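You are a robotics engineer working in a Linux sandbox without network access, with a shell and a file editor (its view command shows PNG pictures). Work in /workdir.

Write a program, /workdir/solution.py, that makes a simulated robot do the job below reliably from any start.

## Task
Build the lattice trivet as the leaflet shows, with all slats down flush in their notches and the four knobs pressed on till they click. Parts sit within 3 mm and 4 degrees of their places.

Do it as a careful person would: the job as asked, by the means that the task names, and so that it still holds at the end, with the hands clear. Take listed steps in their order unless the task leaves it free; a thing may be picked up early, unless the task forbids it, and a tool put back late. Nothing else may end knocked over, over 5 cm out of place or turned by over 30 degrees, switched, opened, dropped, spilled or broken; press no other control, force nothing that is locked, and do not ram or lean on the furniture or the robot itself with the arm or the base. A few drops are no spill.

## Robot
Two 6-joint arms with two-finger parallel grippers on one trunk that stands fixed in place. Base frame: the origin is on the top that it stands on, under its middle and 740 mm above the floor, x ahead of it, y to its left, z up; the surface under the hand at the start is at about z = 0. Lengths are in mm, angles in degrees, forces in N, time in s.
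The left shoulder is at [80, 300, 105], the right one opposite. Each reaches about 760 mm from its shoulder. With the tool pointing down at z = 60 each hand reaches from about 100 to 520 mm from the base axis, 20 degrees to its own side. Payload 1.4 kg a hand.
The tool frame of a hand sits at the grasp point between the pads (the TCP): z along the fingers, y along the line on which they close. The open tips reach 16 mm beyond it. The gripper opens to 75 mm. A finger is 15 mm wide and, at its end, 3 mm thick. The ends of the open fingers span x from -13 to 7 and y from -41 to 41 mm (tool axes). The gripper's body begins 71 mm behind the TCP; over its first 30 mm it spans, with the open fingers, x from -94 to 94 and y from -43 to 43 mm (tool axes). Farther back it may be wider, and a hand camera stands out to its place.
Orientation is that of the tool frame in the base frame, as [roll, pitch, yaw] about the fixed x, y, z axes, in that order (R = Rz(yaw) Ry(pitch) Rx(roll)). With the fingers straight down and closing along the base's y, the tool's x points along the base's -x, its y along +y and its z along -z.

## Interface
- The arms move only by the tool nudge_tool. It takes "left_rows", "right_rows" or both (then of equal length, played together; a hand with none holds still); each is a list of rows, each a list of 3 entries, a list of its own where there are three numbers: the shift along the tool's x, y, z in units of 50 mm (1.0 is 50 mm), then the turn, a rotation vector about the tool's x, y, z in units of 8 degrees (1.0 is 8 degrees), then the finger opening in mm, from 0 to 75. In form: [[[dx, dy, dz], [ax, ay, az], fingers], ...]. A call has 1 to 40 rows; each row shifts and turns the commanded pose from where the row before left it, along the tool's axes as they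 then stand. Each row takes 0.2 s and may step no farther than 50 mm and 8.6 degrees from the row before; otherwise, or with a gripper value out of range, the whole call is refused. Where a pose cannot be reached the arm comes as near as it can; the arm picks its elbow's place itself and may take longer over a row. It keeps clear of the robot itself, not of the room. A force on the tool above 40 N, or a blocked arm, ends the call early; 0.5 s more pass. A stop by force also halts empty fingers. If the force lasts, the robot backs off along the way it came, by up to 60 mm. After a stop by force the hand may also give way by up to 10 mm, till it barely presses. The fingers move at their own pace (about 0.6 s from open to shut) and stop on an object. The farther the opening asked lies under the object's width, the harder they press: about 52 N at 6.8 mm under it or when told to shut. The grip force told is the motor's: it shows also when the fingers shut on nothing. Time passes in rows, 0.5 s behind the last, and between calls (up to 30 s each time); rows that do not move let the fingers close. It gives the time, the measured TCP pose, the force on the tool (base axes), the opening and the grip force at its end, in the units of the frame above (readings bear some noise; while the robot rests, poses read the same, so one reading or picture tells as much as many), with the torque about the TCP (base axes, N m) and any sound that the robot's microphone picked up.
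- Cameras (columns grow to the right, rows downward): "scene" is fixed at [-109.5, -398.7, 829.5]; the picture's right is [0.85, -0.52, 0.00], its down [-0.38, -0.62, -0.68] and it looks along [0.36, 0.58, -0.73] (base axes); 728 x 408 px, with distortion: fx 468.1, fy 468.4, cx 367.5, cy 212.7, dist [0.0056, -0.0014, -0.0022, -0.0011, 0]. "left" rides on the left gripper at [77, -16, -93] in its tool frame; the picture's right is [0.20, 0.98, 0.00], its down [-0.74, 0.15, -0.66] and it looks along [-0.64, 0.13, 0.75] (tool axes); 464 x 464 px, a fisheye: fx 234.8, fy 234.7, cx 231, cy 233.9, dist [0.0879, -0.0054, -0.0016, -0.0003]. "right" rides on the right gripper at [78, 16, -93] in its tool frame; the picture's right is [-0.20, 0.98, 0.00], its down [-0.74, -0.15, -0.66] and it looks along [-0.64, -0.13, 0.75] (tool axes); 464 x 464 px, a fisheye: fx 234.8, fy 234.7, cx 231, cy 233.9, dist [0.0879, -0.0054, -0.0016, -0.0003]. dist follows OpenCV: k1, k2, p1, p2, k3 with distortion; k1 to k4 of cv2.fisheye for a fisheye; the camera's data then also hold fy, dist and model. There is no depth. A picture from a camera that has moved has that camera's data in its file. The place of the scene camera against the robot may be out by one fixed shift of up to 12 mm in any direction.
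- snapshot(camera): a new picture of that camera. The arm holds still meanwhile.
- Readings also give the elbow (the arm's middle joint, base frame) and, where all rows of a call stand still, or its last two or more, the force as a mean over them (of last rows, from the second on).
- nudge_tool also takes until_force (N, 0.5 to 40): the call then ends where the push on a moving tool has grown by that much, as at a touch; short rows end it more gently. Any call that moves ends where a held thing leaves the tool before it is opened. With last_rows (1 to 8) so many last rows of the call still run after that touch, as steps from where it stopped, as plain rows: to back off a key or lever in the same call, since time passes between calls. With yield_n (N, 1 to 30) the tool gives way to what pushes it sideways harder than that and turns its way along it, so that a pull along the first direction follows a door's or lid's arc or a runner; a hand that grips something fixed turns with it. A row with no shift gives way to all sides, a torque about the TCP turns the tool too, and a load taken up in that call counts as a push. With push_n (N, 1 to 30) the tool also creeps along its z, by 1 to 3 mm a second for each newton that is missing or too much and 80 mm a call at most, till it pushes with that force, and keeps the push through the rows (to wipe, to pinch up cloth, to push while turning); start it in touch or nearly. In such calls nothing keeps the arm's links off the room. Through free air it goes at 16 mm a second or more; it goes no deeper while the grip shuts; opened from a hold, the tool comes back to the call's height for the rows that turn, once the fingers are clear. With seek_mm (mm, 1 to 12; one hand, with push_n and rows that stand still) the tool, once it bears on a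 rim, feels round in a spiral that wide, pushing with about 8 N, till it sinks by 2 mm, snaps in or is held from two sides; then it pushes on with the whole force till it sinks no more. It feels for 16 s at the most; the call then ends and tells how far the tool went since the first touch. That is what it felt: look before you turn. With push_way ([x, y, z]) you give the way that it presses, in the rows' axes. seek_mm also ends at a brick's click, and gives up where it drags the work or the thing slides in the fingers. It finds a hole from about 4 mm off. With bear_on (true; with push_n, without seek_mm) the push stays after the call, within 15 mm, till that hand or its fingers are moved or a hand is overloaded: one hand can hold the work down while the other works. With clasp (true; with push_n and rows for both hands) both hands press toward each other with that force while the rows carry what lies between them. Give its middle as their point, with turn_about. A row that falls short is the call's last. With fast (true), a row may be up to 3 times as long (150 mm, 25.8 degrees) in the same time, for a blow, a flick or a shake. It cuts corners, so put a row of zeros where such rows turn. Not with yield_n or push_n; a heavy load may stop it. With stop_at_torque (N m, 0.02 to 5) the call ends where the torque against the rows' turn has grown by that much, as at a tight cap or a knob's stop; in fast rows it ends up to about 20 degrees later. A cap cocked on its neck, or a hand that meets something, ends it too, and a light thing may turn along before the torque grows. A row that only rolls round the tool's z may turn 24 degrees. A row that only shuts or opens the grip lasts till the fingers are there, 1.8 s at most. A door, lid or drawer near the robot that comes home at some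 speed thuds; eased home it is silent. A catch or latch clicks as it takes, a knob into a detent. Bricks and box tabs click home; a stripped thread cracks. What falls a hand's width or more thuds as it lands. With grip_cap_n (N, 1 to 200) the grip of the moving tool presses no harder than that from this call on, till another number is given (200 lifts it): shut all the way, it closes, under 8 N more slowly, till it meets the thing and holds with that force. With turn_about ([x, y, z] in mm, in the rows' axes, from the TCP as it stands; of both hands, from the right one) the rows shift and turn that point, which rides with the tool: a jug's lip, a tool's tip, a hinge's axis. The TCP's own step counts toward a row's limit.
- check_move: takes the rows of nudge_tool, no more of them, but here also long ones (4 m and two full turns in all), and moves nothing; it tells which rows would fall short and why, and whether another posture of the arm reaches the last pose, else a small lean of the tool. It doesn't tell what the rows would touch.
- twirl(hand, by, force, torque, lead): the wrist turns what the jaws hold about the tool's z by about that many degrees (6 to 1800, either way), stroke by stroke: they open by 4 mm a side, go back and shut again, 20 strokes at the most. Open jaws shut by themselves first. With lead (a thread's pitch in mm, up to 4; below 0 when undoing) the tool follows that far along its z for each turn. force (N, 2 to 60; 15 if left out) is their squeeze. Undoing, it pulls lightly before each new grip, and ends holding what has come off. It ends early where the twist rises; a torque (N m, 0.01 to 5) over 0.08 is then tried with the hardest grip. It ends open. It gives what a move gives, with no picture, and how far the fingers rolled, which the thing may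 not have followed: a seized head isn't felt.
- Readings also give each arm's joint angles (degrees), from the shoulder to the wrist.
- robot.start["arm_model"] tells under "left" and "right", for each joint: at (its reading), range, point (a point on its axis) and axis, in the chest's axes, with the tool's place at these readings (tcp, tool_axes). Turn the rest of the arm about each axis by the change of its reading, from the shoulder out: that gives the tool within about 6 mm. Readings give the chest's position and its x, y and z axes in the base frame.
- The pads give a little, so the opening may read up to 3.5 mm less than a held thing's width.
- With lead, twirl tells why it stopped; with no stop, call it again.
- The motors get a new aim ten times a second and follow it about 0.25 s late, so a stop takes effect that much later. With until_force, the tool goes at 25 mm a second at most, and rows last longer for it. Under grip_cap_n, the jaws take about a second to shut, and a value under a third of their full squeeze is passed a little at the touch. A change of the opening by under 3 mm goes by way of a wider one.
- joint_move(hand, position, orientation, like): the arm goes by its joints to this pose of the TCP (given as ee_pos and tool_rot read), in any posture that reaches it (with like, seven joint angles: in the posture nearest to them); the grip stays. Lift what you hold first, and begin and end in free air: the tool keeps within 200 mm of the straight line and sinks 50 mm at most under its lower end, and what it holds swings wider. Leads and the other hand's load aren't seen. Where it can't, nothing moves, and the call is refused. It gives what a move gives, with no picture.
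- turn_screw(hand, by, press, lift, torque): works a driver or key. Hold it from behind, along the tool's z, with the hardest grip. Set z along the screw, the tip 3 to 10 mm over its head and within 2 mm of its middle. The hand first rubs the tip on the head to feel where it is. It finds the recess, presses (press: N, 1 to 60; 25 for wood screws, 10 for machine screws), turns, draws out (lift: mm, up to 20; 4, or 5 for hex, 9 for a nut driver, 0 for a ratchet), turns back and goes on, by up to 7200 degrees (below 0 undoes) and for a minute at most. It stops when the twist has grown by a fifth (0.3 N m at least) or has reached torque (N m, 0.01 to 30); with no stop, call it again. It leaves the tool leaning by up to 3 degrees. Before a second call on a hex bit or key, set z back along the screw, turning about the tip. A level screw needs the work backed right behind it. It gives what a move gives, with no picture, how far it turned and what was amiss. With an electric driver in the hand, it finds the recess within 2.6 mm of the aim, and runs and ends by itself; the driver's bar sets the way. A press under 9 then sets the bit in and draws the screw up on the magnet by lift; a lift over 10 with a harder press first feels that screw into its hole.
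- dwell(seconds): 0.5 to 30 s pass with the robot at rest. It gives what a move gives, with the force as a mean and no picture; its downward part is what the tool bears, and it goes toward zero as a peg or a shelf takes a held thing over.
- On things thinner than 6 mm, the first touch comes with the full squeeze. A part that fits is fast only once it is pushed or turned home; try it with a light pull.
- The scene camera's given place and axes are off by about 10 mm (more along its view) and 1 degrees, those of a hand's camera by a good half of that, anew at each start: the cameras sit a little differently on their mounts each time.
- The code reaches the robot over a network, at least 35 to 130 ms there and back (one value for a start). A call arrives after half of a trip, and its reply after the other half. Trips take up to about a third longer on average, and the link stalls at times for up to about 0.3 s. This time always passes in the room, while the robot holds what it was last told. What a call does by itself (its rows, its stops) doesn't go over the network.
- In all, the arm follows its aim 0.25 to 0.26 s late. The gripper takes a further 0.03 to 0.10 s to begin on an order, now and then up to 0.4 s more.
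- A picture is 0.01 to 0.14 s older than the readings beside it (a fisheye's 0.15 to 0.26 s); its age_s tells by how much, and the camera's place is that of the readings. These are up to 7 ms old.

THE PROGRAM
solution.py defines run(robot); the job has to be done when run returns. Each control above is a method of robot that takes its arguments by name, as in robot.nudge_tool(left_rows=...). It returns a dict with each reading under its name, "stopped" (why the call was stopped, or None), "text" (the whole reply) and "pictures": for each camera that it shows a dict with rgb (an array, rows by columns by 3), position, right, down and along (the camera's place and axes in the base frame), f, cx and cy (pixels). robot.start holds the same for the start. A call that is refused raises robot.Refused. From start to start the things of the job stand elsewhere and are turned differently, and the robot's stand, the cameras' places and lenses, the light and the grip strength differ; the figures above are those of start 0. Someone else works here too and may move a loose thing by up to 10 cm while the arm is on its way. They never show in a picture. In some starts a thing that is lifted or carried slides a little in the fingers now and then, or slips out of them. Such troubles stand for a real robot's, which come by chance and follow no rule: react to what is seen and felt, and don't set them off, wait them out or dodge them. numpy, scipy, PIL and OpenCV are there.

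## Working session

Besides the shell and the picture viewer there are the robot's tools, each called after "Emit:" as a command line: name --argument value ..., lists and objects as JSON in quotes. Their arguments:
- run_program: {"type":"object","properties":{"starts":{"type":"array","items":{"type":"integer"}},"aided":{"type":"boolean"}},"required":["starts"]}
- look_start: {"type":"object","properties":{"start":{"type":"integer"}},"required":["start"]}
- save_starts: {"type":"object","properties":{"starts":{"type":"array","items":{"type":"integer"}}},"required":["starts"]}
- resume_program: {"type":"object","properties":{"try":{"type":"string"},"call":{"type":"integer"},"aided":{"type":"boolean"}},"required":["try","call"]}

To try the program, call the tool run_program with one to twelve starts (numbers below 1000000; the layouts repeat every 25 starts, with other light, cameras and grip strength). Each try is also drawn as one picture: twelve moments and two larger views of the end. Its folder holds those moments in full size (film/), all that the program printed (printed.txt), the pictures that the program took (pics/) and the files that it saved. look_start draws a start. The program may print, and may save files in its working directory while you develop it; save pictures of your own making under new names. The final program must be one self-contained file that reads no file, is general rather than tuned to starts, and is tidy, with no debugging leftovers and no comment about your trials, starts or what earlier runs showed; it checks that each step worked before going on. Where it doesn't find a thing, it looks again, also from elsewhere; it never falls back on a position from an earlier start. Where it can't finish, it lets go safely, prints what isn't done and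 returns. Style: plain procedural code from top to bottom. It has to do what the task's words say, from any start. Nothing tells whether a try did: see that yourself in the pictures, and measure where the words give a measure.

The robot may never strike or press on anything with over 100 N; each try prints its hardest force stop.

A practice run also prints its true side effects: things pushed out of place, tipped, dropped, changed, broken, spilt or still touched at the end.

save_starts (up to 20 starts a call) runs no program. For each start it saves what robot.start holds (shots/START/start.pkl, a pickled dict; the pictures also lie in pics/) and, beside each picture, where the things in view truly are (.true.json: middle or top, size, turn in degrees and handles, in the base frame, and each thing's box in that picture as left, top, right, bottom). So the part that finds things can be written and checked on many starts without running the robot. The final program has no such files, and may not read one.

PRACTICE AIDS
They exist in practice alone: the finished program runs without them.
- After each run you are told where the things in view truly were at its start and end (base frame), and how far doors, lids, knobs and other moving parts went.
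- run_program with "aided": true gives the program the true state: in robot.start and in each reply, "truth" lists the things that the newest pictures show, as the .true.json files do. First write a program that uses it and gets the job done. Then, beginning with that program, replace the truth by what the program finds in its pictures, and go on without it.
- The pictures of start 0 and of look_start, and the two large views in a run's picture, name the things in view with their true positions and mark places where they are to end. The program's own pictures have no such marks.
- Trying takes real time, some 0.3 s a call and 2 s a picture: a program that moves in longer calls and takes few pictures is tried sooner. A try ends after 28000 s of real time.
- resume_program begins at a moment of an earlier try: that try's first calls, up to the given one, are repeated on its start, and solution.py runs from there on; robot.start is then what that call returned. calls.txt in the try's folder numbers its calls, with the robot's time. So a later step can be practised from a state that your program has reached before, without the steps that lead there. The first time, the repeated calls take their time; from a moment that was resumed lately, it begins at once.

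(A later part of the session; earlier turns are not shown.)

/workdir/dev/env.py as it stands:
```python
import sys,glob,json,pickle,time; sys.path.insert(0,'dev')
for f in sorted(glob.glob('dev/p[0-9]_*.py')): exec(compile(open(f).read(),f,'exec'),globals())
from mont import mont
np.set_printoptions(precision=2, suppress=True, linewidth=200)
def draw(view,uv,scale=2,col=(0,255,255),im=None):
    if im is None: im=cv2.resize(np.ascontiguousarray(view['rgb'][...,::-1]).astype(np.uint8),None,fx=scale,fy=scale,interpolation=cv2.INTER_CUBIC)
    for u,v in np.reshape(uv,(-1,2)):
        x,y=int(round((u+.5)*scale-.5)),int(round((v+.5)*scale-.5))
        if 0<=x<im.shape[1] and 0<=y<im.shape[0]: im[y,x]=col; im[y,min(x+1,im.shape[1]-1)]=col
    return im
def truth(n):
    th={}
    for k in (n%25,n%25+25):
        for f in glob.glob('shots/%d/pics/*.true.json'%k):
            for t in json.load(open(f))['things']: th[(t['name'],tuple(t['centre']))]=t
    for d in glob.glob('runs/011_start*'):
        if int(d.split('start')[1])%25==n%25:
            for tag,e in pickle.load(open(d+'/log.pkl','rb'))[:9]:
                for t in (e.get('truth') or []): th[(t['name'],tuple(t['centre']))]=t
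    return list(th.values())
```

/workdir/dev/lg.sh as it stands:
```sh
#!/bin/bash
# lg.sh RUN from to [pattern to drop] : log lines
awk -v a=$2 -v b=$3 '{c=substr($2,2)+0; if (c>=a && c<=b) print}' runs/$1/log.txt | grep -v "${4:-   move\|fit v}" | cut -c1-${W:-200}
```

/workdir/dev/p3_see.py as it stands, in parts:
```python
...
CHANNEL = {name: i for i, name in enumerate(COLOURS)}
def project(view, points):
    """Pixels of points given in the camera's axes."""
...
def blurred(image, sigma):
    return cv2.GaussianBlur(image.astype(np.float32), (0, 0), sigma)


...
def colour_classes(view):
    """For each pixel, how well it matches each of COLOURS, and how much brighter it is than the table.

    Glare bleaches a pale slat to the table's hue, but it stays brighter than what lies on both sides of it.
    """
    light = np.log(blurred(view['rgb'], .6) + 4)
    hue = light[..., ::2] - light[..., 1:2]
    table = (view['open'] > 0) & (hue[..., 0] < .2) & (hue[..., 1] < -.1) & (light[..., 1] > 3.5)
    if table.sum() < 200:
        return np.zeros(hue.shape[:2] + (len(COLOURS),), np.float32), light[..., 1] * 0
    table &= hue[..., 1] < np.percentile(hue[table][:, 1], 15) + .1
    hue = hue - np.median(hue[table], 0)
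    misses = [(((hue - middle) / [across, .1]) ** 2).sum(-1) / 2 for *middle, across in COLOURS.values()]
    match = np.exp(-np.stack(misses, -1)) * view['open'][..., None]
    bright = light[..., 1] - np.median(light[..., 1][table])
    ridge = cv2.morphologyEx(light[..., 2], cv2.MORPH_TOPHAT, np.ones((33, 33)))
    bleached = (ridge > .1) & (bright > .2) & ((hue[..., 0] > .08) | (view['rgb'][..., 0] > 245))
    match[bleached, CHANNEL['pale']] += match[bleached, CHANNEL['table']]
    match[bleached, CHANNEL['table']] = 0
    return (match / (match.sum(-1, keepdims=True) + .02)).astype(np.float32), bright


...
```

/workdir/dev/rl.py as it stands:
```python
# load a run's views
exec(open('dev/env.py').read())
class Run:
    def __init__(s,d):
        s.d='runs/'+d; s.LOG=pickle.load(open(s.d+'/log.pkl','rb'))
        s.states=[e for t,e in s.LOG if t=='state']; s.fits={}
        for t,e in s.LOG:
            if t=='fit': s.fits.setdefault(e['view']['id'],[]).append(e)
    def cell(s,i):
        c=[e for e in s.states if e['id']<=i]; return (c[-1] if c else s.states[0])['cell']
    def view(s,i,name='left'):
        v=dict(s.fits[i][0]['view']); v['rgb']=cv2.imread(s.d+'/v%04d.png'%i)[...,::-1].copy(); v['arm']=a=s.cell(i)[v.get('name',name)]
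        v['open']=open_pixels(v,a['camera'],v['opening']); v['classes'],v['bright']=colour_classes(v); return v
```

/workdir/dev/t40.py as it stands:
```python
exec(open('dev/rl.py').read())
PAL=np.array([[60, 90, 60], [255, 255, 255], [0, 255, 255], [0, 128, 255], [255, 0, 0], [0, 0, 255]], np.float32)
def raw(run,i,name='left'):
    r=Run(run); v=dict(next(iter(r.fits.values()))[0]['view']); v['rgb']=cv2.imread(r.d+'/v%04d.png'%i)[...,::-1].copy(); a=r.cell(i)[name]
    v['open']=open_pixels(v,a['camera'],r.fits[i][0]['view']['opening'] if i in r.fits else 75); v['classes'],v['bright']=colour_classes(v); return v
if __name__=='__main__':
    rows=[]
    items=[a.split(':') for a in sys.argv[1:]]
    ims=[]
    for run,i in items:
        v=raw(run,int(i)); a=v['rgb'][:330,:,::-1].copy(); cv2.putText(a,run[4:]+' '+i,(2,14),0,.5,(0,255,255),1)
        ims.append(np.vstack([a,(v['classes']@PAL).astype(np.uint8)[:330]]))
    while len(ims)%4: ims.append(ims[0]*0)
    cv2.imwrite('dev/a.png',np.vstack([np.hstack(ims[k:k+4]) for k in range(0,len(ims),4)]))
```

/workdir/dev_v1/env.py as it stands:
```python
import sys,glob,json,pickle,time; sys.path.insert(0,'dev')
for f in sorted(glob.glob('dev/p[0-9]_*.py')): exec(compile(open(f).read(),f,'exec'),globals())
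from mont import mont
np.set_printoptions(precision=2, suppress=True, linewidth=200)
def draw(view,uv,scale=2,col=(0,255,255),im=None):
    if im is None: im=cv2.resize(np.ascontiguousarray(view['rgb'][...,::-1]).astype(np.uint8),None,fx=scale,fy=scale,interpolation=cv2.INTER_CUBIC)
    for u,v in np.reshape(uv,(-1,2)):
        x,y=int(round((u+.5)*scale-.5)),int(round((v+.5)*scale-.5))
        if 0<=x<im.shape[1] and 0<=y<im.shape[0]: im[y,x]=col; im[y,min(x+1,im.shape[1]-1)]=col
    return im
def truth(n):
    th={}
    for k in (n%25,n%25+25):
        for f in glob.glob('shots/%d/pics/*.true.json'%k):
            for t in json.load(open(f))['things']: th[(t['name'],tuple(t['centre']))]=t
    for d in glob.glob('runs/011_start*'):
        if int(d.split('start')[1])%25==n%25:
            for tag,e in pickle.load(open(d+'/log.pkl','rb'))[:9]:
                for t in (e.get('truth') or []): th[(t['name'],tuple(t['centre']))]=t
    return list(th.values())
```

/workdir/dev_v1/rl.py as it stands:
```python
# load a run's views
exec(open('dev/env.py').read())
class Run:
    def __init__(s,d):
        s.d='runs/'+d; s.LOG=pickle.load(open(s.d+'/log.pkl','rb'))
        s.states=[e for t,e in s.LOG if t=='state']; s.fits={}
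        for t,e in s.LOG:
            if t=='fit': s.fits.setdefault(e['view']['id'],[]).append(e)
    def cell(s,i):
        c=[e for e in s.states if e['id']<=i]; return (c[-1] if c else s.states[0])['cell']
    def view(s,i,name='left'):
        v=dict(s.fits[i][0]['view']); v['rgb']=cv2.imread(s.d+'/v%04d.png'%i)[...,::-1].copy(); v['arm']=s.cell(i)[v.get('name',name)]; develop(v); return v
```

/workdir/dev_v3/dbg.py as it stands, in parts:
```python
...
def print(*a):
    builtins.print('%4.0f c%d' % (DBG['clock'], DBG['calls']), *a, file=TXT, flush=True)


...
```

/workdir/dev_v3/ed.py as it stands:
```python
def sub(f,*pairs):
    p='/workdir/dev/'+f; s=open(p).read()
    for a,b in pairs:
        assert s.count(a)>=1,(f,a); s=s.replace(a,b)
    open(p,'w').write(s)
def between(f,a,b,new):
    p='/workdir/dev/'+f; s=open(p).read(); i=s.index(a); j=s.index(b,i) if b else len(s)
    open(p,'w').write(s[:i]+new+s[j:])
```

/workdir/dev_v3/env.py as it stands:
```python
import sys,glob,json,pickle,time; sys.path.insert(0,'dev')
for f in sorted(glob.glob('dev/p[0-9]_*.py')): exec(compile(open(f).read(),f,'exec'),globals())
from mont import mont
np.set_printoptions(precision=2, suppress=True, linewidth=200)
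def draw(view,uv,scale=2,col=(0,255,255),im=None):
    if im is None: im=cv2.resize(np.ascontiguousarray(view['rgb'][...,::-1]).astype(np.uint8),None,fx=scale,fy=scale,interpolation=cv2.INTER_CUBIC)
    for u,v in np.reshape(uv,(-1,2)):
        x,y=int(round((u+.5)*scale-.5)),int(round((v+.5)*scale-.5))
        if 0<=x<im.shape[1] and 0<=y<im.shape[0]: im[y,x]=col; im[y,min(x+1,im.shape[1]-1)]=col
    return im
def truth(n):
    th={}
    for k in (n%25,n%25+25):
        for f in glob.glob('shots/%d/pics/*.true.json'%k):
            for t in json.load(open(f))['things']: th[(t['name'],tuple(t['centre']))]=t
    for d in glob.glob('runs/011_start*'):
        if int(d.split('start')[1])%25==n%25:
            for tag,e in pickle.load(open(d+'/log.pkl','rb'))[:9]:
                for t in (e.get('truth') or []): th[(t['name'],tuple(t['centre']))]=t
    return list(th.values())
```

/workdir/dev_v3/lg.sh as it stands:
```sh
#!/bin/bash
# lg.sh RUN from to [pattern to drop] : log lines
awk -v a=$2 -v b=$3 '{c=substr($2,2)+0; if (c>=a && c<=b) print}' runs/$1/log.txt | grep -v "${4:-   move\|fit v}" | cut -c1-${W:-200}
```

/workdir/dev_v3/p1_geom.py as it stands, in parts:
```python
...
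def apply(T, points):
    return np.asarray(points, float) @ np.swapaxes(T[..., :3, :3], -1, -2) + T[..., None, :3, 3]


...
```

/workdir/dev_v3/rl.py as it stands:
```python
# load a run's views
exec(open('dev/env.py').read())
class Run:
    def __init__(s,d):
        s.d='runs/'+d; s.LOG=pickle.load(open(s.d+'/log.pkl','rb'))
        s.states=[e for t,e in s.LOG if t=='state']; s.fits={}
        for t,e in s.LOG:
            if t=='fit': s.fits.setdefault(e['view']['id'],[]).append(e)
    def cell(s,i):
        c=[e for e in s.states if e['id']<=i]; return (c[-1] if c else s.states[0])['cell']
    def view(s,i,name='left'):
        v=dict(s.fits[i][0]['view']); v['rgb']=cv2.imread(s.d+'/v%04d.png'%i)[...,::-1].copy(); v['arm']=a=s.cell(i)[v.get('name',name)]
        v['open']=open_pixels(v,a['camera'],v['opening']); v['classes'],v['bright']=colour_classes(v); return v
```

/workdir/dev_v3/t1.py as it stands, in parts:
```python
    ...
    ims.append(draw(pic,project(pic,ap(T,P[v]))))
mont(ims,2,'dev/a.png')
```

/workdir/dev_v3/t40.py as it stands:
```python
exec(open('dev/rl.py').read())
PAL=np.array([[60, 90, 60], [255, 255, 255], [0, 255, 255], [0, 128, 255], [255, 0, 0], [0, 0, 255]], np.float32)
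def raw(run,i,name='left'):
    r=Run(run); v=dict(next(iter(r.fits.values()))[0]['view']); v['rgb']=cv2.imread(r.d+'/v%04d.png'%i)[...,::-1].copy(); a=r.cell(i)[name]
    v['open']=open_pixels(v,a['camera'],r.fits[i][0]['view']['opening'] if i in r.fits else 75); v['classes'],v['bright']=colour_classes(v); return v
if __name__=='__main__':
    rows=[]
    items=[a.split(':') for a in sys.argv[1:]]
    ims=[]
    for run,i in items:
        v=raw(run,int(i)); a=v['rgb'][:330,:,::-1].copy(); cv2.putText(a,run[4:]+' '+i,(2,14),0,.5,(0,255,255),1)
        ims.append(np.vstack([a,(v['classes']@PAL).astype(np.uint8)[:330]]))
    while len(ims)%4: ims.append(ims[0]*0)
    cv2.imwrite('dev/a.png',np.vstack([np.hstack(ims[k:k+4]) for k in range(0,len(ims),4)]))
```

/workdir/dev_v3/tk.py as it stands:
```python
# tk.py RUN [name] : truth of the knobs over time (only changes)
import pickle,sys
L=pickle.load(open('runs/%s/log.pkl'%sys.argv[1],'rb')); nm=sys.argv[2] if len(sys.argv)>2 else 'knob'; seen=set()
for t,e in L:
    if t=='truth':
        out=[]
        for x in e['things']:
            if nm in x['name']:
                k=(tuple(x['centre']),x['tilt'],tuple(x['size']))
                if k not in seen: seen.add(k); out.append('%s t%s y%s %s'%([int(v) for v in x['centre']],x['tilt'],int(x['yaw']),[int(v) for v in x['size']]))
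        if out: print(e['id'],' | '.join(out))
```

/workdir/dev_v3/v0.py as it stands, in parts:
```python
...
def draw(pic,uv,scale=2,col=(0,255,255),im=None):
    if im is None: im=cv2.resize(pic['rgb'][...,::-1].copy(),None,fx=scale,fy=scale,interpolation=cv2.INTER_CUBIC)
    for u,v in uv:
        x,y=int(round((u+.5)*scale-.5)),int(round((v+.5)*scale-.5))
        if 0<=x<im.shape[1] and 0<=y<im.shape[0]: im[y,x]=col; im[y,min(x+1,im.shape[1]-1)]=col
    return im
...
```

```bash
cd /workdir; cat > dev/maps.py <<'E'
# maps.py run:id ... : montage of maps
import sys,cv2,glob,numpy as np
ims=[]
for a in sys.argv[1:]:
    run,i=a.split(':'); fs=sorted(glob.glob('runs/%s/m*.png'%run)); f=[x for x in fs if int(x[-8:-4])<=int(i)][-1]
    im=cv2.imread(f); cv2.putText(im,run[4:]+' '+f[-8:-4],(2,14),0,.5,(0,255,255),1); ims.append(im)
while len(ims)%4: ims.append(ims[0]*0)
cv2.imwrite('dev/a.png',np.vstack([np.hstack(ims[k:k+4]) for k in range(0,len(ims),4)]))
E
python3 dev/maps.py 016_start9:252 016_start9:307 016_start9:334 016_start9:424 016_start11:30 016_start11:124 016_start11:175 016_start12:132; grep -n "fit v1[2-4]" runs/016_start11/log.txt | tail -4
```

```text
241: 256 c123       fit v123 n1966 hits 949 share 0.76 [-0.18 -0.69 -1.57  0.96 -0.45 -0.04]
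242: 256 c123       fit v123 n520 hits 337 share 0.75 [-0.46  0.04 -0.76 -0.02 -0.55 -0.07]
243: 256 c123       fit v123 n520 hits 346 share 0.77 [-0.14  0.07 -0.28 -0.09 -0.05 -0.03]
258: 299 c148       fit v145 n2326 hits 1101 share 0.68 [ 0.88  0.62  0.51 -0.17  0.25  0.27]Traceback (most recent call last):
  File "/workdir/dev/maps.py", line 5, in <module>
    run,i=a.split(':'); fs=sorted(glob.glob('runs/%s/m*.png'%run)); f=[x for x in fs if int(x[-8:-4])<=int(i)][-1]
                                                                      ~~~~~~~~~~~~~~~~~~~~~~~~~~~~~~~~~~~~~~~~^^^^
IndexError: list index out of range
```

View /workdir/dev/a.png

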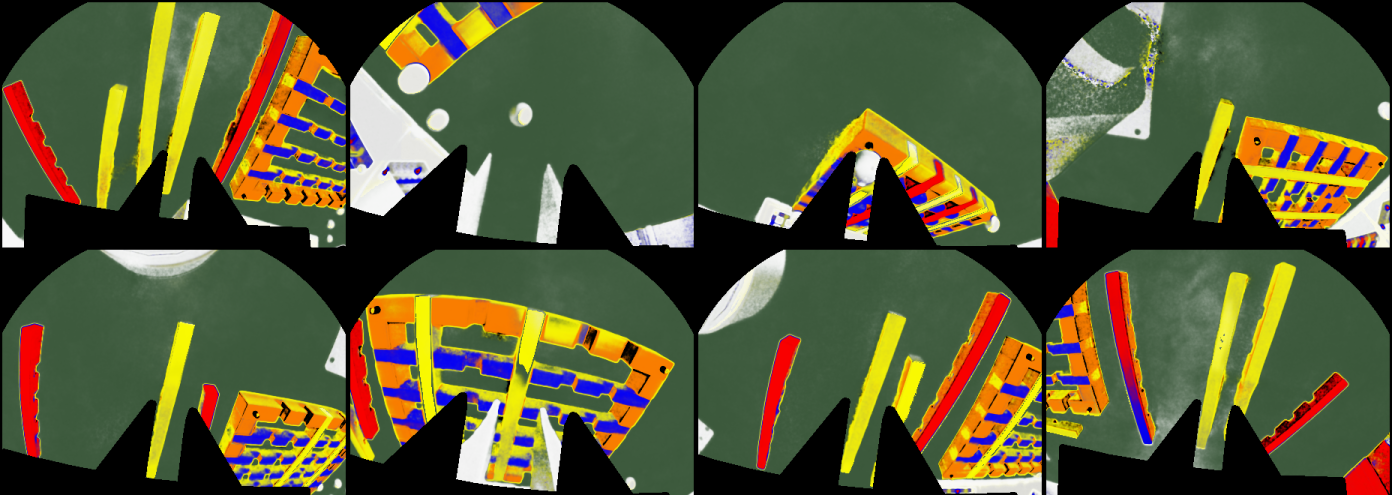

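```bash
cd /workdir; python3 dev/maps.py 016_start9:252 016_start9:307 016_start9:334 016_start9:424 016_start11:40 016_start11:124 016_start11:175 016_start12:132 && echo ok
```

```text
ok
```

View /workdir/dev/a.png

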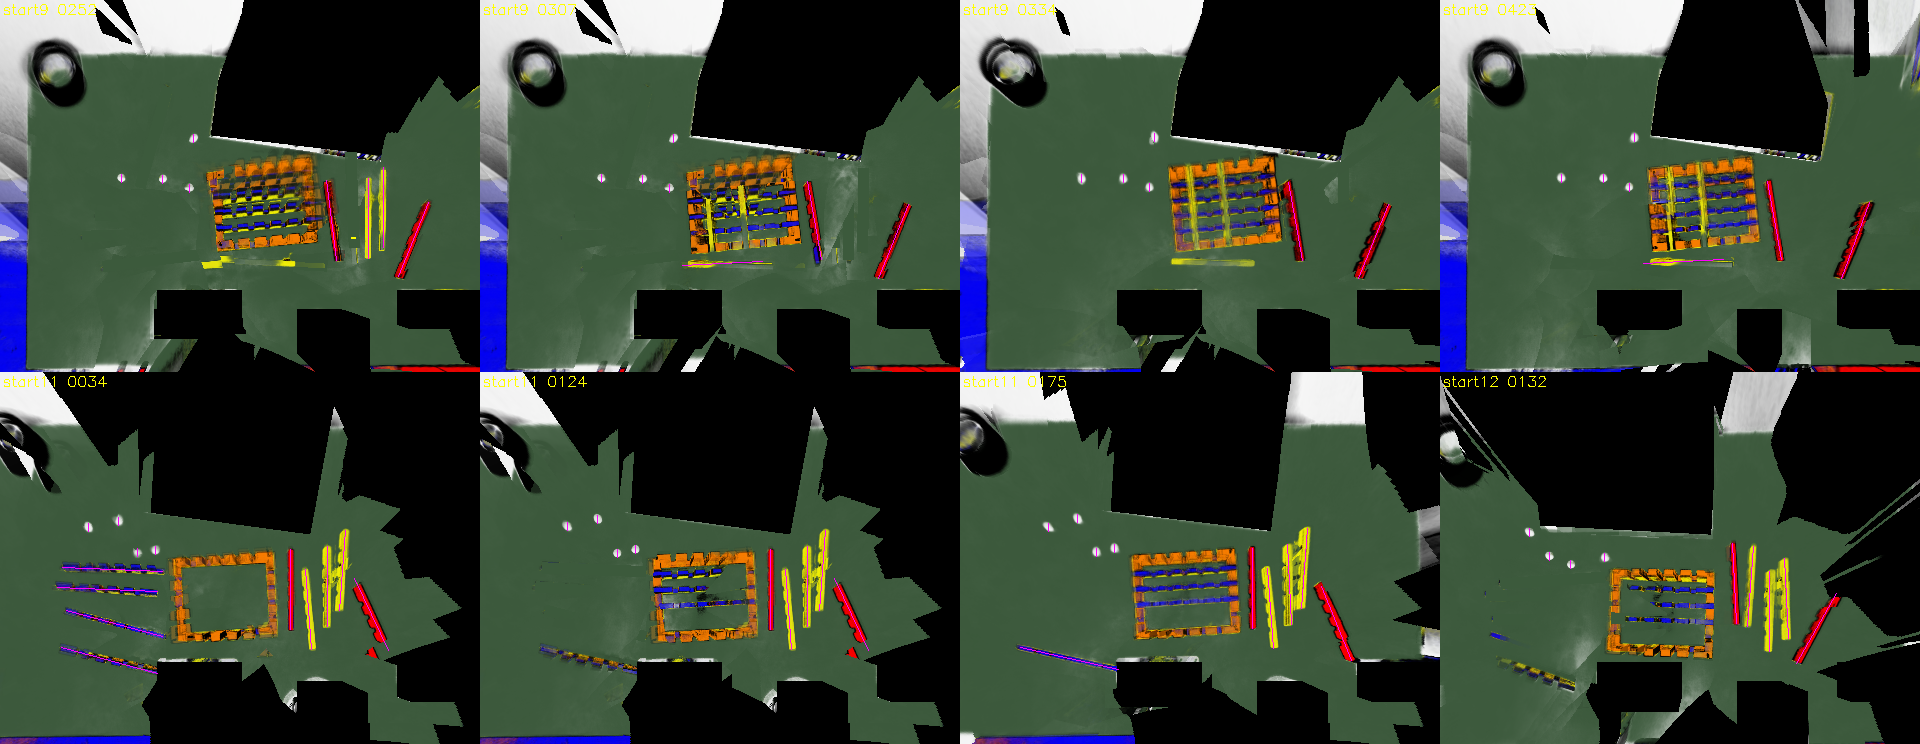

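```bash
cd /workdir; export OMP_NUM_THREADS=1 OPENBLAS_NUM_THREADS=1; ls runs/016_start9/v03[0-3]* | tr '\n' ' ' | sed 's/runs.016_start9.//g'; W=200 dev/lg.sh 016_start9 306 426 | cut -c1-150; python3 dev/t40.py 016_start22:521 016_start9:318 016_start9:321 016_start9:324 && python3 -c "
import cv2; a=cv2.imread('dev/a.png'); cv2.imwrite('dev/a.png',cv2.resize(a,None,fx=.75,fy=.75,interpolation=cv2.INTER_AREA))"
```

```text
v0300.png v0302.png v0306.png v0307.png v0310.png v0313.png v0316.png v0319.png v0322.png v0325.png v0328.png v0331.png v0334.png v0339.png  622 c306       colour pale 0.41 seen 0.78
 622 c306 PLACED pale [-0.05 -0.04  0.05  0.02 -0.01 -0.  ]
 622 c306 BUILT pale
 622 c306 plan_fetch TROUBLE no pale part is in sight and within reach
 622 c306 pale part: no pale part is in sight and within reach
 622 c307    parts p(170,192,92)0.43 r(225,-235,158)0.71 r(278,-38,10)0.58 k(382,495,0)1.17 k(482,315,0)1.16 k(380,392,0)1.10 k(358,325,0)1.02 cpu 0.8
 665 c334    parts r(275,-40,10)0.63 r(225,-235,158)0.61 k(382,390,0)1.17 k(360,325,0)1.17 k(382,495,0)1.15 k(485,312,0)1.11 cpu 0.6
 665 c334 KNOWN left [ 0.03 -0.33 -0.42 -1.48  1.43  1.56 -0.46  0.39 -0.19] cam [ 6.83 -0.46 -4.32 -0.67  0.15 -0.08] frame (312,140,-84) leaflet (46
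 700 c351    parts r(218,-235,158)1.01 r(270,-35,7)0.90 k(382,390,0)1.17 k(360,325,0)1.16 k(382,495,0)1.12 k(485,312,0)1.02 cpu 0.8
 700 c351 KNOWN right [-0.42  0.38 -0.56  0.26  0.58 -1.21  0.31  0.13 -0.19] cam [ 2.35  1.54  3.96 -0.37  0.15  0.53] frame (312,140,-84) leaflet (4
 700 c351 plan_fetch TROUBLE no pale part is in sight and within reach
 700 c351 pale part: no pale part is in sight and within reach
 753 c380    parts r(278,-38,10)0.75 r(225,-238,158)0.70 k(382,495,0)1.20 k(380,390,0)1.19 k(360,325,0)1.16 k(482,312,0)1.16 cpu 1.1
 753 c380 KNOWN left [ 0.02 -0.36 -0.41 -1.41  1.45  1.65 -0.42  0.36 -0.2 ] cam [ 6.83 -0.46 -4.32 -0.67  0.15 -0.08] frame (312,140,-84) leaflet (46
 789 c397    parts r(270,-35,7)0.78 r(225,-238,158)0.71 k(382,495,0)1.20 k(380,390,0)1.06 k(485,312,0)1.02 k(360,325,0)1.01 cpu 1.1
 789 c397 KNOWN right [-0.38 -0.01 -0.39  0.17  0.43 -1.42 -0.13  0.12 -0.16] cam [ 2.35  1.54  3.96 -0.37  0.15  0.53] frame (312,140,-84) leaflet (4
 789 c397 plan_fetch TROUBLE no pale part is in sight and within reach
 789 c397 pale part: no pale part is in sight and within reach
 836 c423    parts p(175,190,92)0.41 r(278,-38,10)0.92 r(228,-240,160)0.63 k(382,390,0)1.21 k(382,495,0)1.20 k(485,312,0)1.16 k(360,325,0)1.14 cpu 0.7
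 836 c423 KNOWN left [-0.01  0.17 -0.87 -1.18  1.39  1.3  -0.23  0.26  0.01] cam [ 6.83 -0.46 -4.32 -0.67  0.15 -0.08] frame (313,138,-84) leaflet (46
 836 c423 PLAN pale left (175,190,-88) x-35/l0 cost 21 True cpu 0.0
 849 c426    parts p(175,168,90)0.70 r(278,-38,10)0.92 r(228,-240,160)0.63 k(382,390,0)1.21 k(382,495,0)1.20 k(485,312,0)1.16 k(360,325,0)1.14 cpu 0.9
 849 c426 PLAN pale left (175,168,-90) x-35/l0 cost 6 True cpu 0.0
 849 c426       colour pale 0.80 seen 0.72[ WARN:0@1.123] global loadsave.cpp:275 findDecoder imread_('runs/016_start9/v0318.png'): can't open/read file: check file path/integrity
Traceback (most recent call last):
  File "/workdir/dev/t40.py", line 11, in <module>
    v=raw(run,int(i)); a=v['rgb'][:330,:,::-1].copy(); cv2.putText(a,run[4:]+' '+i,(2,14),0,.5,(0,255,255),1)
  File "/workdir/dev/t40.py", line 4, in raw
    r=Run(run); v=dict(next(iter(r.fits.values()))[0]['view']); v['rgb']=cv2.imread(r.d+'/v%04d.png'%i)[...,::-1].copy(); a=r.cell(i)[name]
                                                                         ~~~~~~~~~~~~~~~~~~~~~~~~~~~~~~^^^^^^^^^^
TypeError: 'NoneType' object is not subscriptable
```

```bash
cd /workdir; export OMP_NUM_THREADS=1 OPENBLAS_NUM_THREADS=1; python3 dev/t40.py 016_start22:521 016_start9:322 016_start9:325 016_start9:328 && python3 -c "
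import cv2; a=cv2.imread('dev/a.png'); cv2.imwrite('dev/a.png',cv2.resize(a,None,fx=.75,fy=.75,interpolation=cv2.INTER_AREA))"
```

```text
(no output)
```

View /workdir/dev/a.png

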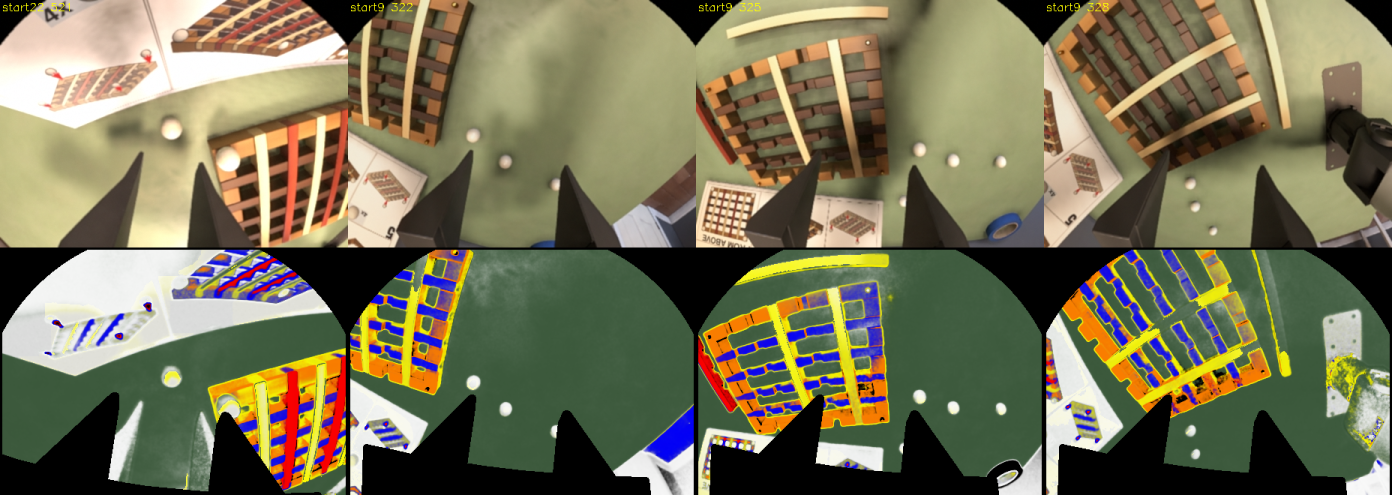

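```bash
cd /workdir; export OMP_NUM_THREADS=1 OPENBLAS_NUM_THREADS=1; cat > /tmp/a.py <<'E'
import sys; sys.argv=['x']; __name__='x'
exec(open('dev/t40.py').read())
def show(run,i,pts):
    v=raw(run,i); light=np.log(blurred(v['rgb'],.6)+4); hue=light[...,::2]-light[...,1:2]
    table = (v['open'] > 0) & (hue[..., 0] < .2) & (hue[..., 1] < -.1) & (light[..., 1] > 3.5); table &= hue[..., 1] < np.percentile(hue[table][:, 1], 15) + .1
    med=np.median(hue[table],0); ridge=cv2.morphologyEx(light[...,2],cv2.MORPH_TOPHAT,np.ones((33,33)))
    print(run,i,'med',med,np.median(v['rgb'][table],0))
    for x,y in pts: print('  ',v['rgb'][y,x],hue[y,x]-med,'br %.2f ridge %.2f'%(v['bright'][y,x],ridge[y,x]))
show('016_start22',521,[(229,172),(229,176),(226,168),(229,163),(305,212),(260,170),(200,200)])
show('016_start9',328,[(int((1278-1044)/.75)+k,y) for k,y in ((-6,30),(-2,60),(1,90),(6,120),(-25,30),(20,60),(25,90))])
show('016_start22',243,[(100,100),(250,110),(400,60),(300,20)])
E
python3 /tmp/a.py
```

```text
016_start22 521 med [ 0.05 -0.32] [196. 187. 134.]
   [255 255 222] [-0.05  0.19] br 0.30 ridge 1.00
   [254 254 250] [-0.05  0.3 ] br 0.30 ridge 1.12
   [255 253 206] [-0.04  0.12] br 0.30 ridge 0.91
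   [249 215 180] [0.09 0.14] br 0.14 ridge 0.79
   [255 255 242] [-0.05  0.27] br 0.31 ridge 1.23
   [231 216 160] [0.02 0.03] br 0.14 ridge 0.23
   [180 168 121] [ 0.02 -0.  ] br -0.11 ridge 0.05
016_start9 328 med [ 0.02 -0.32] [147. 145. 103.]
   [167 159 120] [0.03 0.04] br 0.09 ridge 0.00
   [220 209 165] [0.03 0.09] br 0.35 ridge 0.27
   [236 230 182] [0.01 0.09] br 0.45 ridge 0.37
   [237 227 173] [0.03 0.05] br 0.44 ridge 0.40
   [90 73 36] [ 0.17 -0.28] br -0.59 ridge 0.00
   [191 187 139] [0.   0.03] br 0.25 ridge 0.01
   [202 193 143] [0.03 0.03] br 0.28 ridge 0.01
016_start22 243 med [ 0.05 -0.33] [201. 192. 136.]
   [255 254 188] [-0.04  0.04] br 0.28 ridge 1.02
   [255 255 207] [-0.05  0.13] br 0.28 ridge 1.29
   [246 236 170] [-0.01  0.01] br 0.20 ridge 0.01
   [255 250 183] [-0.03  0.03] br 0.26 ridge 0.02
```

```bash
cd /workdir; export OMP_NUM_THREADS=1 OPENBLAS_NUM_THREADS=1; python3 - <<'E'
exec(open('dev/ed.py').read())
sub('p3_see.py',('''    Glare bleaches a pale slat to the table's hue, but it stays brighter than what lies on both sides of it.
''','''    Glare bleaches a pale slat or a knob to the table's hue, but it stays brighter than what lies on both sides of it.
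'''),('''    bleached = (ridge > .1) & (bright > .2) & ((hue[..., 0] > .08) | (view['rgb'][..., 0] > 245))
    match[bleached, CHANNEL['pale']] += match[bleached, CHANNEL['table']]
    match[bleached, CHANNEL['table']] = 0
    return (match / (match.sum(-1, keepdims=True) + .02)).astype(np.float32), bright
''','''    bleached = (ridge > .1) & (bright > .2) & ((hue[..., 0] > .08) | (view['rgb'][..., 0] > 215))
    classes = match / (match.sum(-1, keepdims=True) + .02)
    classes[bleached] += classes[bleached, :1] * [-1, 1, 1, 0, 0, 0]
    return classes.astype(np.float32), bright
'''))
E
W=150 dev/lg.sh 016_start24 60 135 "   move\|fit v\|parts\|colour" | cut -c1-135; python3 dev/tk.py 016_start24 long | awk '$1>60 && $1<135' | cut -c1-40 | tr '\n' ' '
```

```text
 118 c61 TAKEN long 11.2 [-0.94  0.    0.04  0.   -0.85 -0.  ]
 124 c65   MISS [-4.03  3.3  42.65 -0.12  1.62  0.28] frame (367,173,44) load [-20.63  -0.13  19.92   0.06 -15.75  -0.12]
 127 c67   MISS [-0.88  0.16 21.24  0.19  0.31  0.12] frame (367,173,44) load [-20.67  -0.16  19.94   0.06 -15.75  -0.15]
 131 c69   MISS [ 1.41  1.28 23.95  0.04  0.07  0.2 ] frame (366,173,44) load [-20.63  -0.11  19.86   0.07 -15.7   -0.12]
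 134 c71   MISS [-0.39 -1.38 23.29  0.04 -0.02  0.19] frame (367,173,44) load [-20.54  -0.11  19.79   0.05 -15.68  -0.14]
 138 c73   MISS [ 1.12 -0.18 22.04  0.07 -0.02  0.07] frame (367,173,44) load [-20.46  -0.11  19.79   0.05 -15.71  -0.16]
 141 c74   HEIGHT 12.5
 143 c76   MISS [ 0.77 -0.09 -0.22 -0.09 -0.41 -0.1 ] frame (367,173,44) load [-20.14   0.05  18.87   0.02 -15.32  -0.09]
 147 c78   MISS [ 1.94 -0.04 -1.15  0.   -0.05 -0.25] frame (367,174,44) load [-21.66  -0.27  20.69   0.07 -15.24  -0.03]
 151 c80   MISS [-0.94  0.49 -0.21  0.05  0.13 -0.21] frame (367,174,44) load [-22.25  -0.36  21.03   0.09 -15.14  -0.03]
 155 c82   MISS [-0.18  0.34  0.69  0.12 -0.02 -0.16] frame (367,174,44) load [-22.42  -0.4   21.16   0.1  -14.98  -0.  ]
 160 c85 PLACED long [-2.74 -0.11 -0.34  0.05 -0.24  0.01]
 171 c90 TAKEN long 10.8 [ 0.29  0.    1.14 -0.    0.06  0.  ]
 174 c94   MISS [-1.85  0.73 41.83  0.28  0.38 -0.22] frame (367,173,44) load [-19.45   0.2   21.87   0.03  -0.62  -0.1 ]
 178 c96   MISS [-0.06 -0.06 24.18  0.03  0.01 -0.03] frame (366,173,44) load [-19.37   0.22  21.73  -0.01  -0.8   -0.13]
 180 c97   HEIGHT 10.4
 183 c99   MISS [ 1.3   0.14 -2.68 -0.32 -2.21 -0.19] frame (367,173,44) load [-21.53  -0.48  25.7   -0.05   1.59  -0.  ]
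 188 c101   MISS [ 1.86  0.29  0.33  0.08 -0.92 -0.28] frame (367,173,44) load [-21.63  -0.49  26.01   0.01   1.84   0.08]
 192 c103   MISS [-1.34 -0.04  1.24  0.07 -0.47 -0.4 ] frame (367,173,44) load [-21.62  -0.47  26.05   0.     1.97   0.12]
 195 c105   MISS [-0.41  0.21  1.48 -0.06 -0.44 -0.26] frame (367,174,44) load [-21.63  -0.5   26.11  -0.     2.07   0.11]
 200 c108 PLACED long [-2.78  0.39 -1.69  0.24 -0.22 -0.21]
 211 c113 TAKEN long 11.0 [ 0.65 -0.    1.99 -0.    0.05  0.  ]
 214 c117   MISS [-1.48 -1.48 42.55 -0.23 -0.81 -0.06] frame (367,173,44) load [-19.96   0.08  22.33   0.07   0.21   0.13]
 217 c119   MISS [ 1.26  1.6  24.07  0.21  0.45  0.17] frame (366,172,44) load [-19.72   0.17  21.84   0.06  -0.17   0.03]
 221 c121   MISS [ 0.07 -0.12 23.34  0.1   0.36  0.02] frame (366,172,44) load [-19.67   0.23  21.6    0.05  -0.44  -0.03]
 224 c122   HEIGHT 12.3
 227 c124   MISS [ 3.28  0.22 -2.39  0.1  -1.8  -0.14] frame (366,172,44) load [-21.56  -0.46  25.18   0.01   1.59   0.11]
 231 c126   MISS [ 2.06  0.02 -0.49  0.11 -1.03 -0.34] frame (367,173,44) load [-21.91  -0.53  25.93   0.03   2.02   0.18]
 235 c128   MISS [-0.73 -0.04  0.86 -0.08 -0.59 -0.4 ] frame (367,173,44) load [-21.97  -0.53  26.11   0.04   2.23   0.22]
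 239 c130   MISS [-0.14  0.15  1.34 -0.1  -0.31 -0.3 ] frame (367,173,44) load [-21.96  -0.54  26.11   0.05   2.21   0.2 ]
 244 c133 PLACED long [-2.54  0.21 -1.58  0.15 -0.23 -0.22]
65 [379, 158, 62] t2 y-136 [250, 12, 20] 67 [384, 158, 41] t0 y-136 [250, 12, 20] 69 [384, 160, 43] t0 y-136 [250, 12, 20] 71 [385, 157, 43] t0 y-136 [250, 12, 20] 73 [385, 159, 41] t0 y-136 [250, 12, 20] 76 [385, 159, 18] t0 y-136 [250, 12, 20] 78 [385, 159, 19] t0 y-136 [250, 12, 20] 80 [382, 157, 20] t1 y-136 [250, 12, 20] 82 [383, 157, 21] t1 y-136 [250, 12, 20] 85 [383, 157, 18] t0 y-136 [250, 12, 20] 94 [383, 158, 59] t0 y-136 [250, 12, 20] 96 [385, 159, 42] t0 y-136 [250, 12, 20] 99 [384, 157, 18] t0 y-136 [250, 12, 20] 101 [385, 158, 21] t2 y-136 [250, 12, 20 103 [383, 155, 22] t2 y-136 [250, 12, 20 105 [383, 156, 23] t2 y-136 [250, 12, 20 108 [383, 156, 18] t0 y-136 [250, 12, 20 117 [385, 156, 61] t0 y-136 [250, 12, 20 119 [385, 161, 42] t0 y-135 [250, 12, 20 124 [386, 159, 18] t0 y-136 [250, 12, 20 126 [385, 158, 21] t1 y-136 [250, 12, 20 128 [383, 156, 22] t2 y-136 [250, 12, 20 
```

```bash
cd /workdir; export OMP_NUM_THREADS=1 OPENBLAS_NUM_THREADS=1; grep "fit v96 \|fit v99 \|fit v101 \|fit v124 " runs/016_start24/log.txt; cat > /tmp/a.py <<'E'
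exec(open('dev/rl.py').read())
r=Run('016_start24'); ims=[]
for i,k in ((96,0),(99,0),(99,1)):
    f=r.fits[i][k]; v=r.view(i)
    im=draw(v,project(v,apply(f['T'],f['pts'].astype(float))),4,(0,255,255))
    ims.append(im[0:1250,700:1300])
cv2.imwrite('dev/a.png',np.hstack(ims))
E
python3 /tmp/a.py
```

```text
 178 c96       fit v96 n502 hits 173 share 0.88 [-0.15 -0.18  0.08  0.01  0.18  0.13]
 178 c96       fit v96 n502 hits 171 share 0.87 [-0.05 -0.18  1.48 -0.02  0.13  0.12]
 178 c96       fit v96 n1693 hits 859 share 0.79 [-0.45 -0.18 -0.61  0.09  0.31 -0.06]
 178 c96       fit v96 n1693 hits 859 share 0.79 [-0.45 -0.18  1.39  0.1   0.31 -0.06]
 183 c99       fit v99 n503 hits 114 share 0.58 [ 1.    0.32 -0.95  0.09 -1.04  0.27]
 183 c99       fit v99 n510 hits 158 share 0.76 [ 1.65  0.51 -1.61  0.05 -0.39  0.  ]
 183 c99       fit v99 n1676 hits 733 share 0.80 [ 0.74  0.11 -1.18  0.06  0.33  0.04]
 183 c99       fit v99 n1676 hits 730 share 0.80 [-0.76  0.11  0.81  0.07  0.34  0.04]
 188 c101       fit v101 n510 hits 147 share 0.70 [ 0.22  0.45 -0.21 -0.01 -0.25 -0.08]
 188 c101       fit v101 n503 hits 99 share 0.50 [ 0.86  0.14 -0.67  0.1  -0.68  0.14]
 188 c101       fit v101 n1682 hits 753 share 0.80 [-0.26  0.03 -0.94  0.04  0.43  0.15]
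 188 c101       fit v101 n1682 hits 755 share 0.80 [-0.26  0.03  1.06  0.04  0.43  0.15]
 227 c124       fit v124 n503 hits 112 share 0.56 [ 0.96  0.2  -0.95  0.07 -1.03  0.07]
 227 c124       fit v124 n510 hits 132 share 0.63 [ 1.22  0.41 -1.34 -0.01 -0.03 -0.11]
 227 c124       fit v124 n1676 hits 733 share 0.81 [-0.06 -0.46 -1.03  0.07  0.35  0.02]
 227 c124       fit v124 n1676 hits 732 share 0.81 [-0.06 -0.46  0.97  0.08  0.35  0.02]
```

View /workdir/dev/a.png

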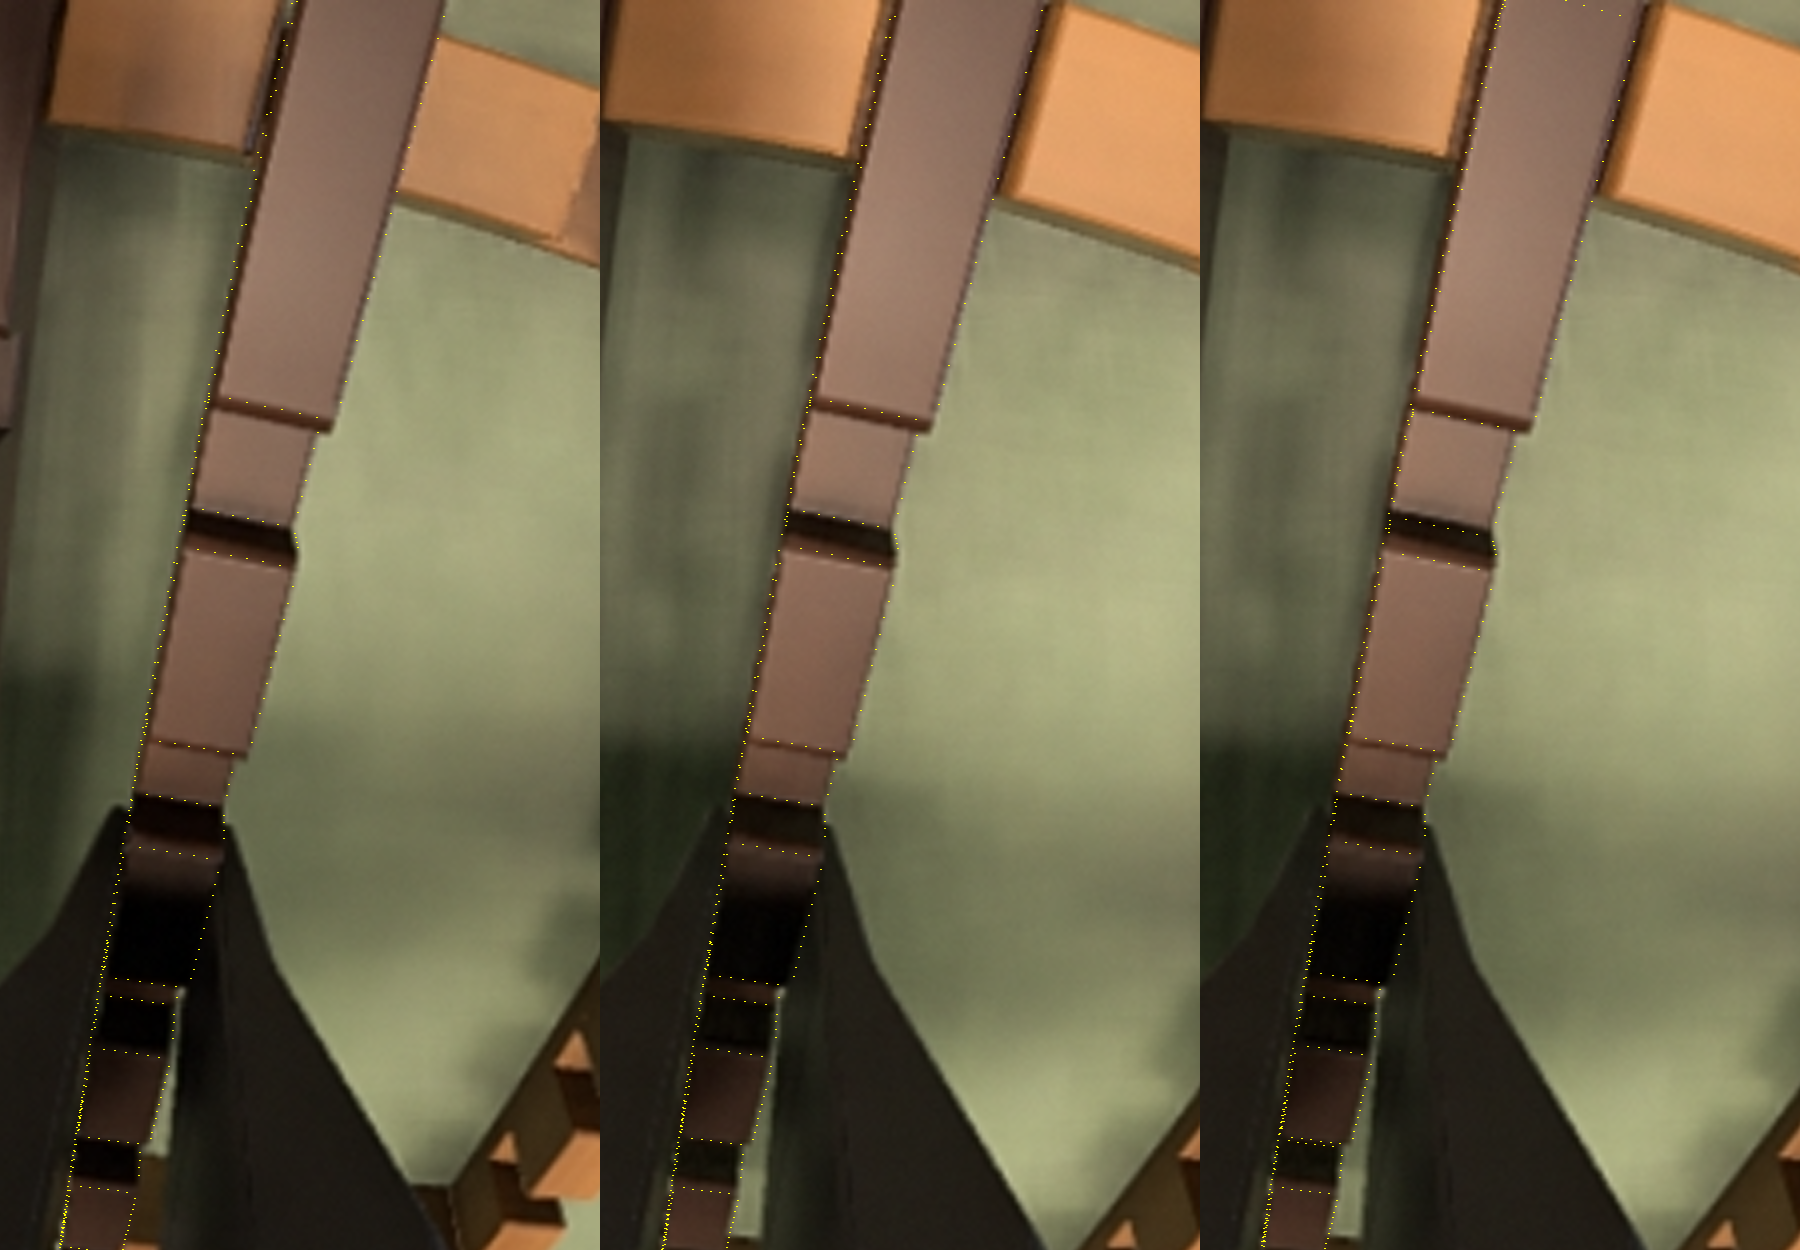

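```bash
cd /workdir; export OMP_NUM_THREADS=1 OPENBLAS_NUM_THREADS=1; cat dev/t37.py; python3 - <<'E'
import pickle
L=pickle.load(open('runs/016_start24/log.pkl','rb'))
t=[e for tag,e in L if tag=='truth' and e['id']==99][0]
for x in t['things']: print(x)
E
```

```text
# held slat: estimated minus true miss, by grip
exec(open('dev/rl.py').read()); import re
rows={}
for d in sorted(glob.glob('runs/%s_start*'%sys.argv[1])):
    R=Run(d[5:]); tr={e['id']:e['things'] for t,e in R.LOG if t=='truth'}; st={}
    for e in R.states: st[e['id']]=e['cell']
    for l in open(d+'/log.txt'):
        if '  MISS' not in l: continue
        i=int(l.split()[1][1:]); c=st[i]; ld=c['left']['load']
        if not ld or ld['kind']=='knob': continue
        m=np.array(l.split('[')[1].split(']')[0].split(),float)
        if m[2]>32 or norm(m[:2])>12: continue
        es=R.fits[i]; fr=max([e for e in es if len(e['pts'])>900],key=lambda e:e['hits']); rel=inv(fr['T'])@inv(c['left']['camera'])@ld['pose']@pose([0,0,10])
        F=[x for x in tr[i] if 'frame' in x['name']][0]; F=level(*F['centre'][:2],F['yaw']); W=es[0]['view']['pose']@fr['T']
        if abs(wrap(yaw_of(F)-yaw_of(W)))>90: F=F@HALF_TURN
        P=apply(inv(F),[x['centre'] for x in tr[i] if 'slat' in x['name'] and abs(max(x['size'])-LENGTH[ld['kind']])<5]); p=P[np.argmin(norm(P-rel[:3,3],axis=1))]
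        err=rel[:3,:3].T@(rel[:3,3]-p); g=inv(ld['pose']); gx=apply(g,[[-2.5,0,9]])[0,0]
        if norm(err)<15: rows.setdefault((ld['kind']=='long',int(round(gx/18))*18,m[2]>15),[]).append([*err,gap(inv(DOWN)@g)[4],int(d.split('start')[1]),i])
for k in sorted(rows):
    a=np.array(rows[k]); print(k,len(a),'mean',a[:,:3].mean(0),'sd',a[:,:3].std(0),'worst x',a[np.argsort(-abs(a[:,0]))[:4]][:,[0,2,3,4,5]].round(1).tolist())
pickle.dump(rows,open('/tmp/rows.pkl','wb'))
{'name': 'trivet frame', 'centre': [373.0, 171.0, 18.0], 'size': [250.0, 200.0, 36.0], 'yaw': -136.0, 'tilt': 0, 'foot_top_z': [0.0, 36.0]}
{'name': 'long slat', 'centre': [410.0, 133.0, 18.0], 'size': [250.0, 12.0, 20.0], 'yaw': -136.0, 'tilt': 0, 'foot_top_z': [8.0, 28.0]}
{'name': 'long slat', 'centre': [384.0, 157.0, 18.0], 'size': [250.0, 12.0, 20.0], 'yaw': -136.0, 'tilt': 0, 'foot_top_z': [8.0, 28.0]}
{'name': 'long slat', 'centre': [552.0, 400.0, 10.0], 'size': [250.0, 12.0, 20.0], 'yaw': -129.0, 'tilt': 0, 'foot_top_z': [0.0, 20.0]}
{'name': 'long slat', 'centre': [609.0, 373.0, 10.0], 'size': [250.0, 12.0, 20.0], 'yaw': -137.0, 'tilt': 0, 'foot_top_z': [0.0, 20.0]}
{'name': 'short slat', 'centre': [144.0, -40.0, 10.0], 'size': [200.0, 12.0, 20.0], 'yaw': -45.0, 'tilt': 0, 'foot_top_z': [0.0, 20.0]}
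{'name': 'short slat', 'centre': [262.0, 55.0, 10.0], 'size': [200.0, 12.0, 20.0], 'yaw': -40.0, 'tilt': 0, 'foot_top_z': [0.0, 20.0]}
{'name': 'short slat', 'centre': [184.0, 62.0, 10.0], 'size': [200.0, 12.0, 20.0], 'yaw': -48.0, 'tilt': 0, 'foot_top_z': [0.0, 20.0]}
{'name': 'short slat', 'centre': [117.0, -126.0, 10.0], 'size': [200.0, 12.0, 20.0], 'yaw': -14.0, 'tilt': 0, 'foot_top_z': [0.0, 20.0]}
{'name': 'short slat', 'centre': [191.0, -36.0, 10.0], 'size': [200.0, 12.0, 20.0], 'yaw': -47.0, 'tilt': 0, 'foot_top_z': [0.0, 20.0]}
{'name': 'corner knob', 'centre': [729.0, 310.0, 11.0], 'size': [22.0, 21.0, 22.0], 'yaw': 6.0, 'tilt': 0, 'foot_top_z': [0.0, 22.0]}
{'name': 'corner knob', 'centre': [660.0, 270.0, 11.0], 'size': [22.0, 21.0, 22.0], 'yaw': 28.0, 'tilt': 0, 'foot_top_z': [0.0, 22.0]}
{'name': 'corner knob', 'centre': [608.0, 316.0, 11.0], 'size': [22.0, 21.0, 22.0], 'yaw': 39.0, 'tilt': 0, 'foot_top_z': [0.0, 22.0]}
{'name': 'corner knob', 'centre': [549.0, 254.0, 11.0], 'size': [22.0, 21.0, 22.0], 'yaw': 29.0, 'tilt': 0, 'foot_top_z': [0.0, 22.0]}
{'name': 'leaflet', 'centre': [536.0, -26.0, 133.0], 'size': [420.0, 193.0, 265.0], 'yaw': -136.0, 'tilt': 0, 'foot_top_z': [0.0, 265.0]}
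{'name': 'art brush', 'centre': [258.0, -416.0, 125.0], 'size': [225.0, 9.0, 10.0], 'yaw': -20.0, 'tilt': 95, 'foot_top_z': [13.0, 236.0]}
```

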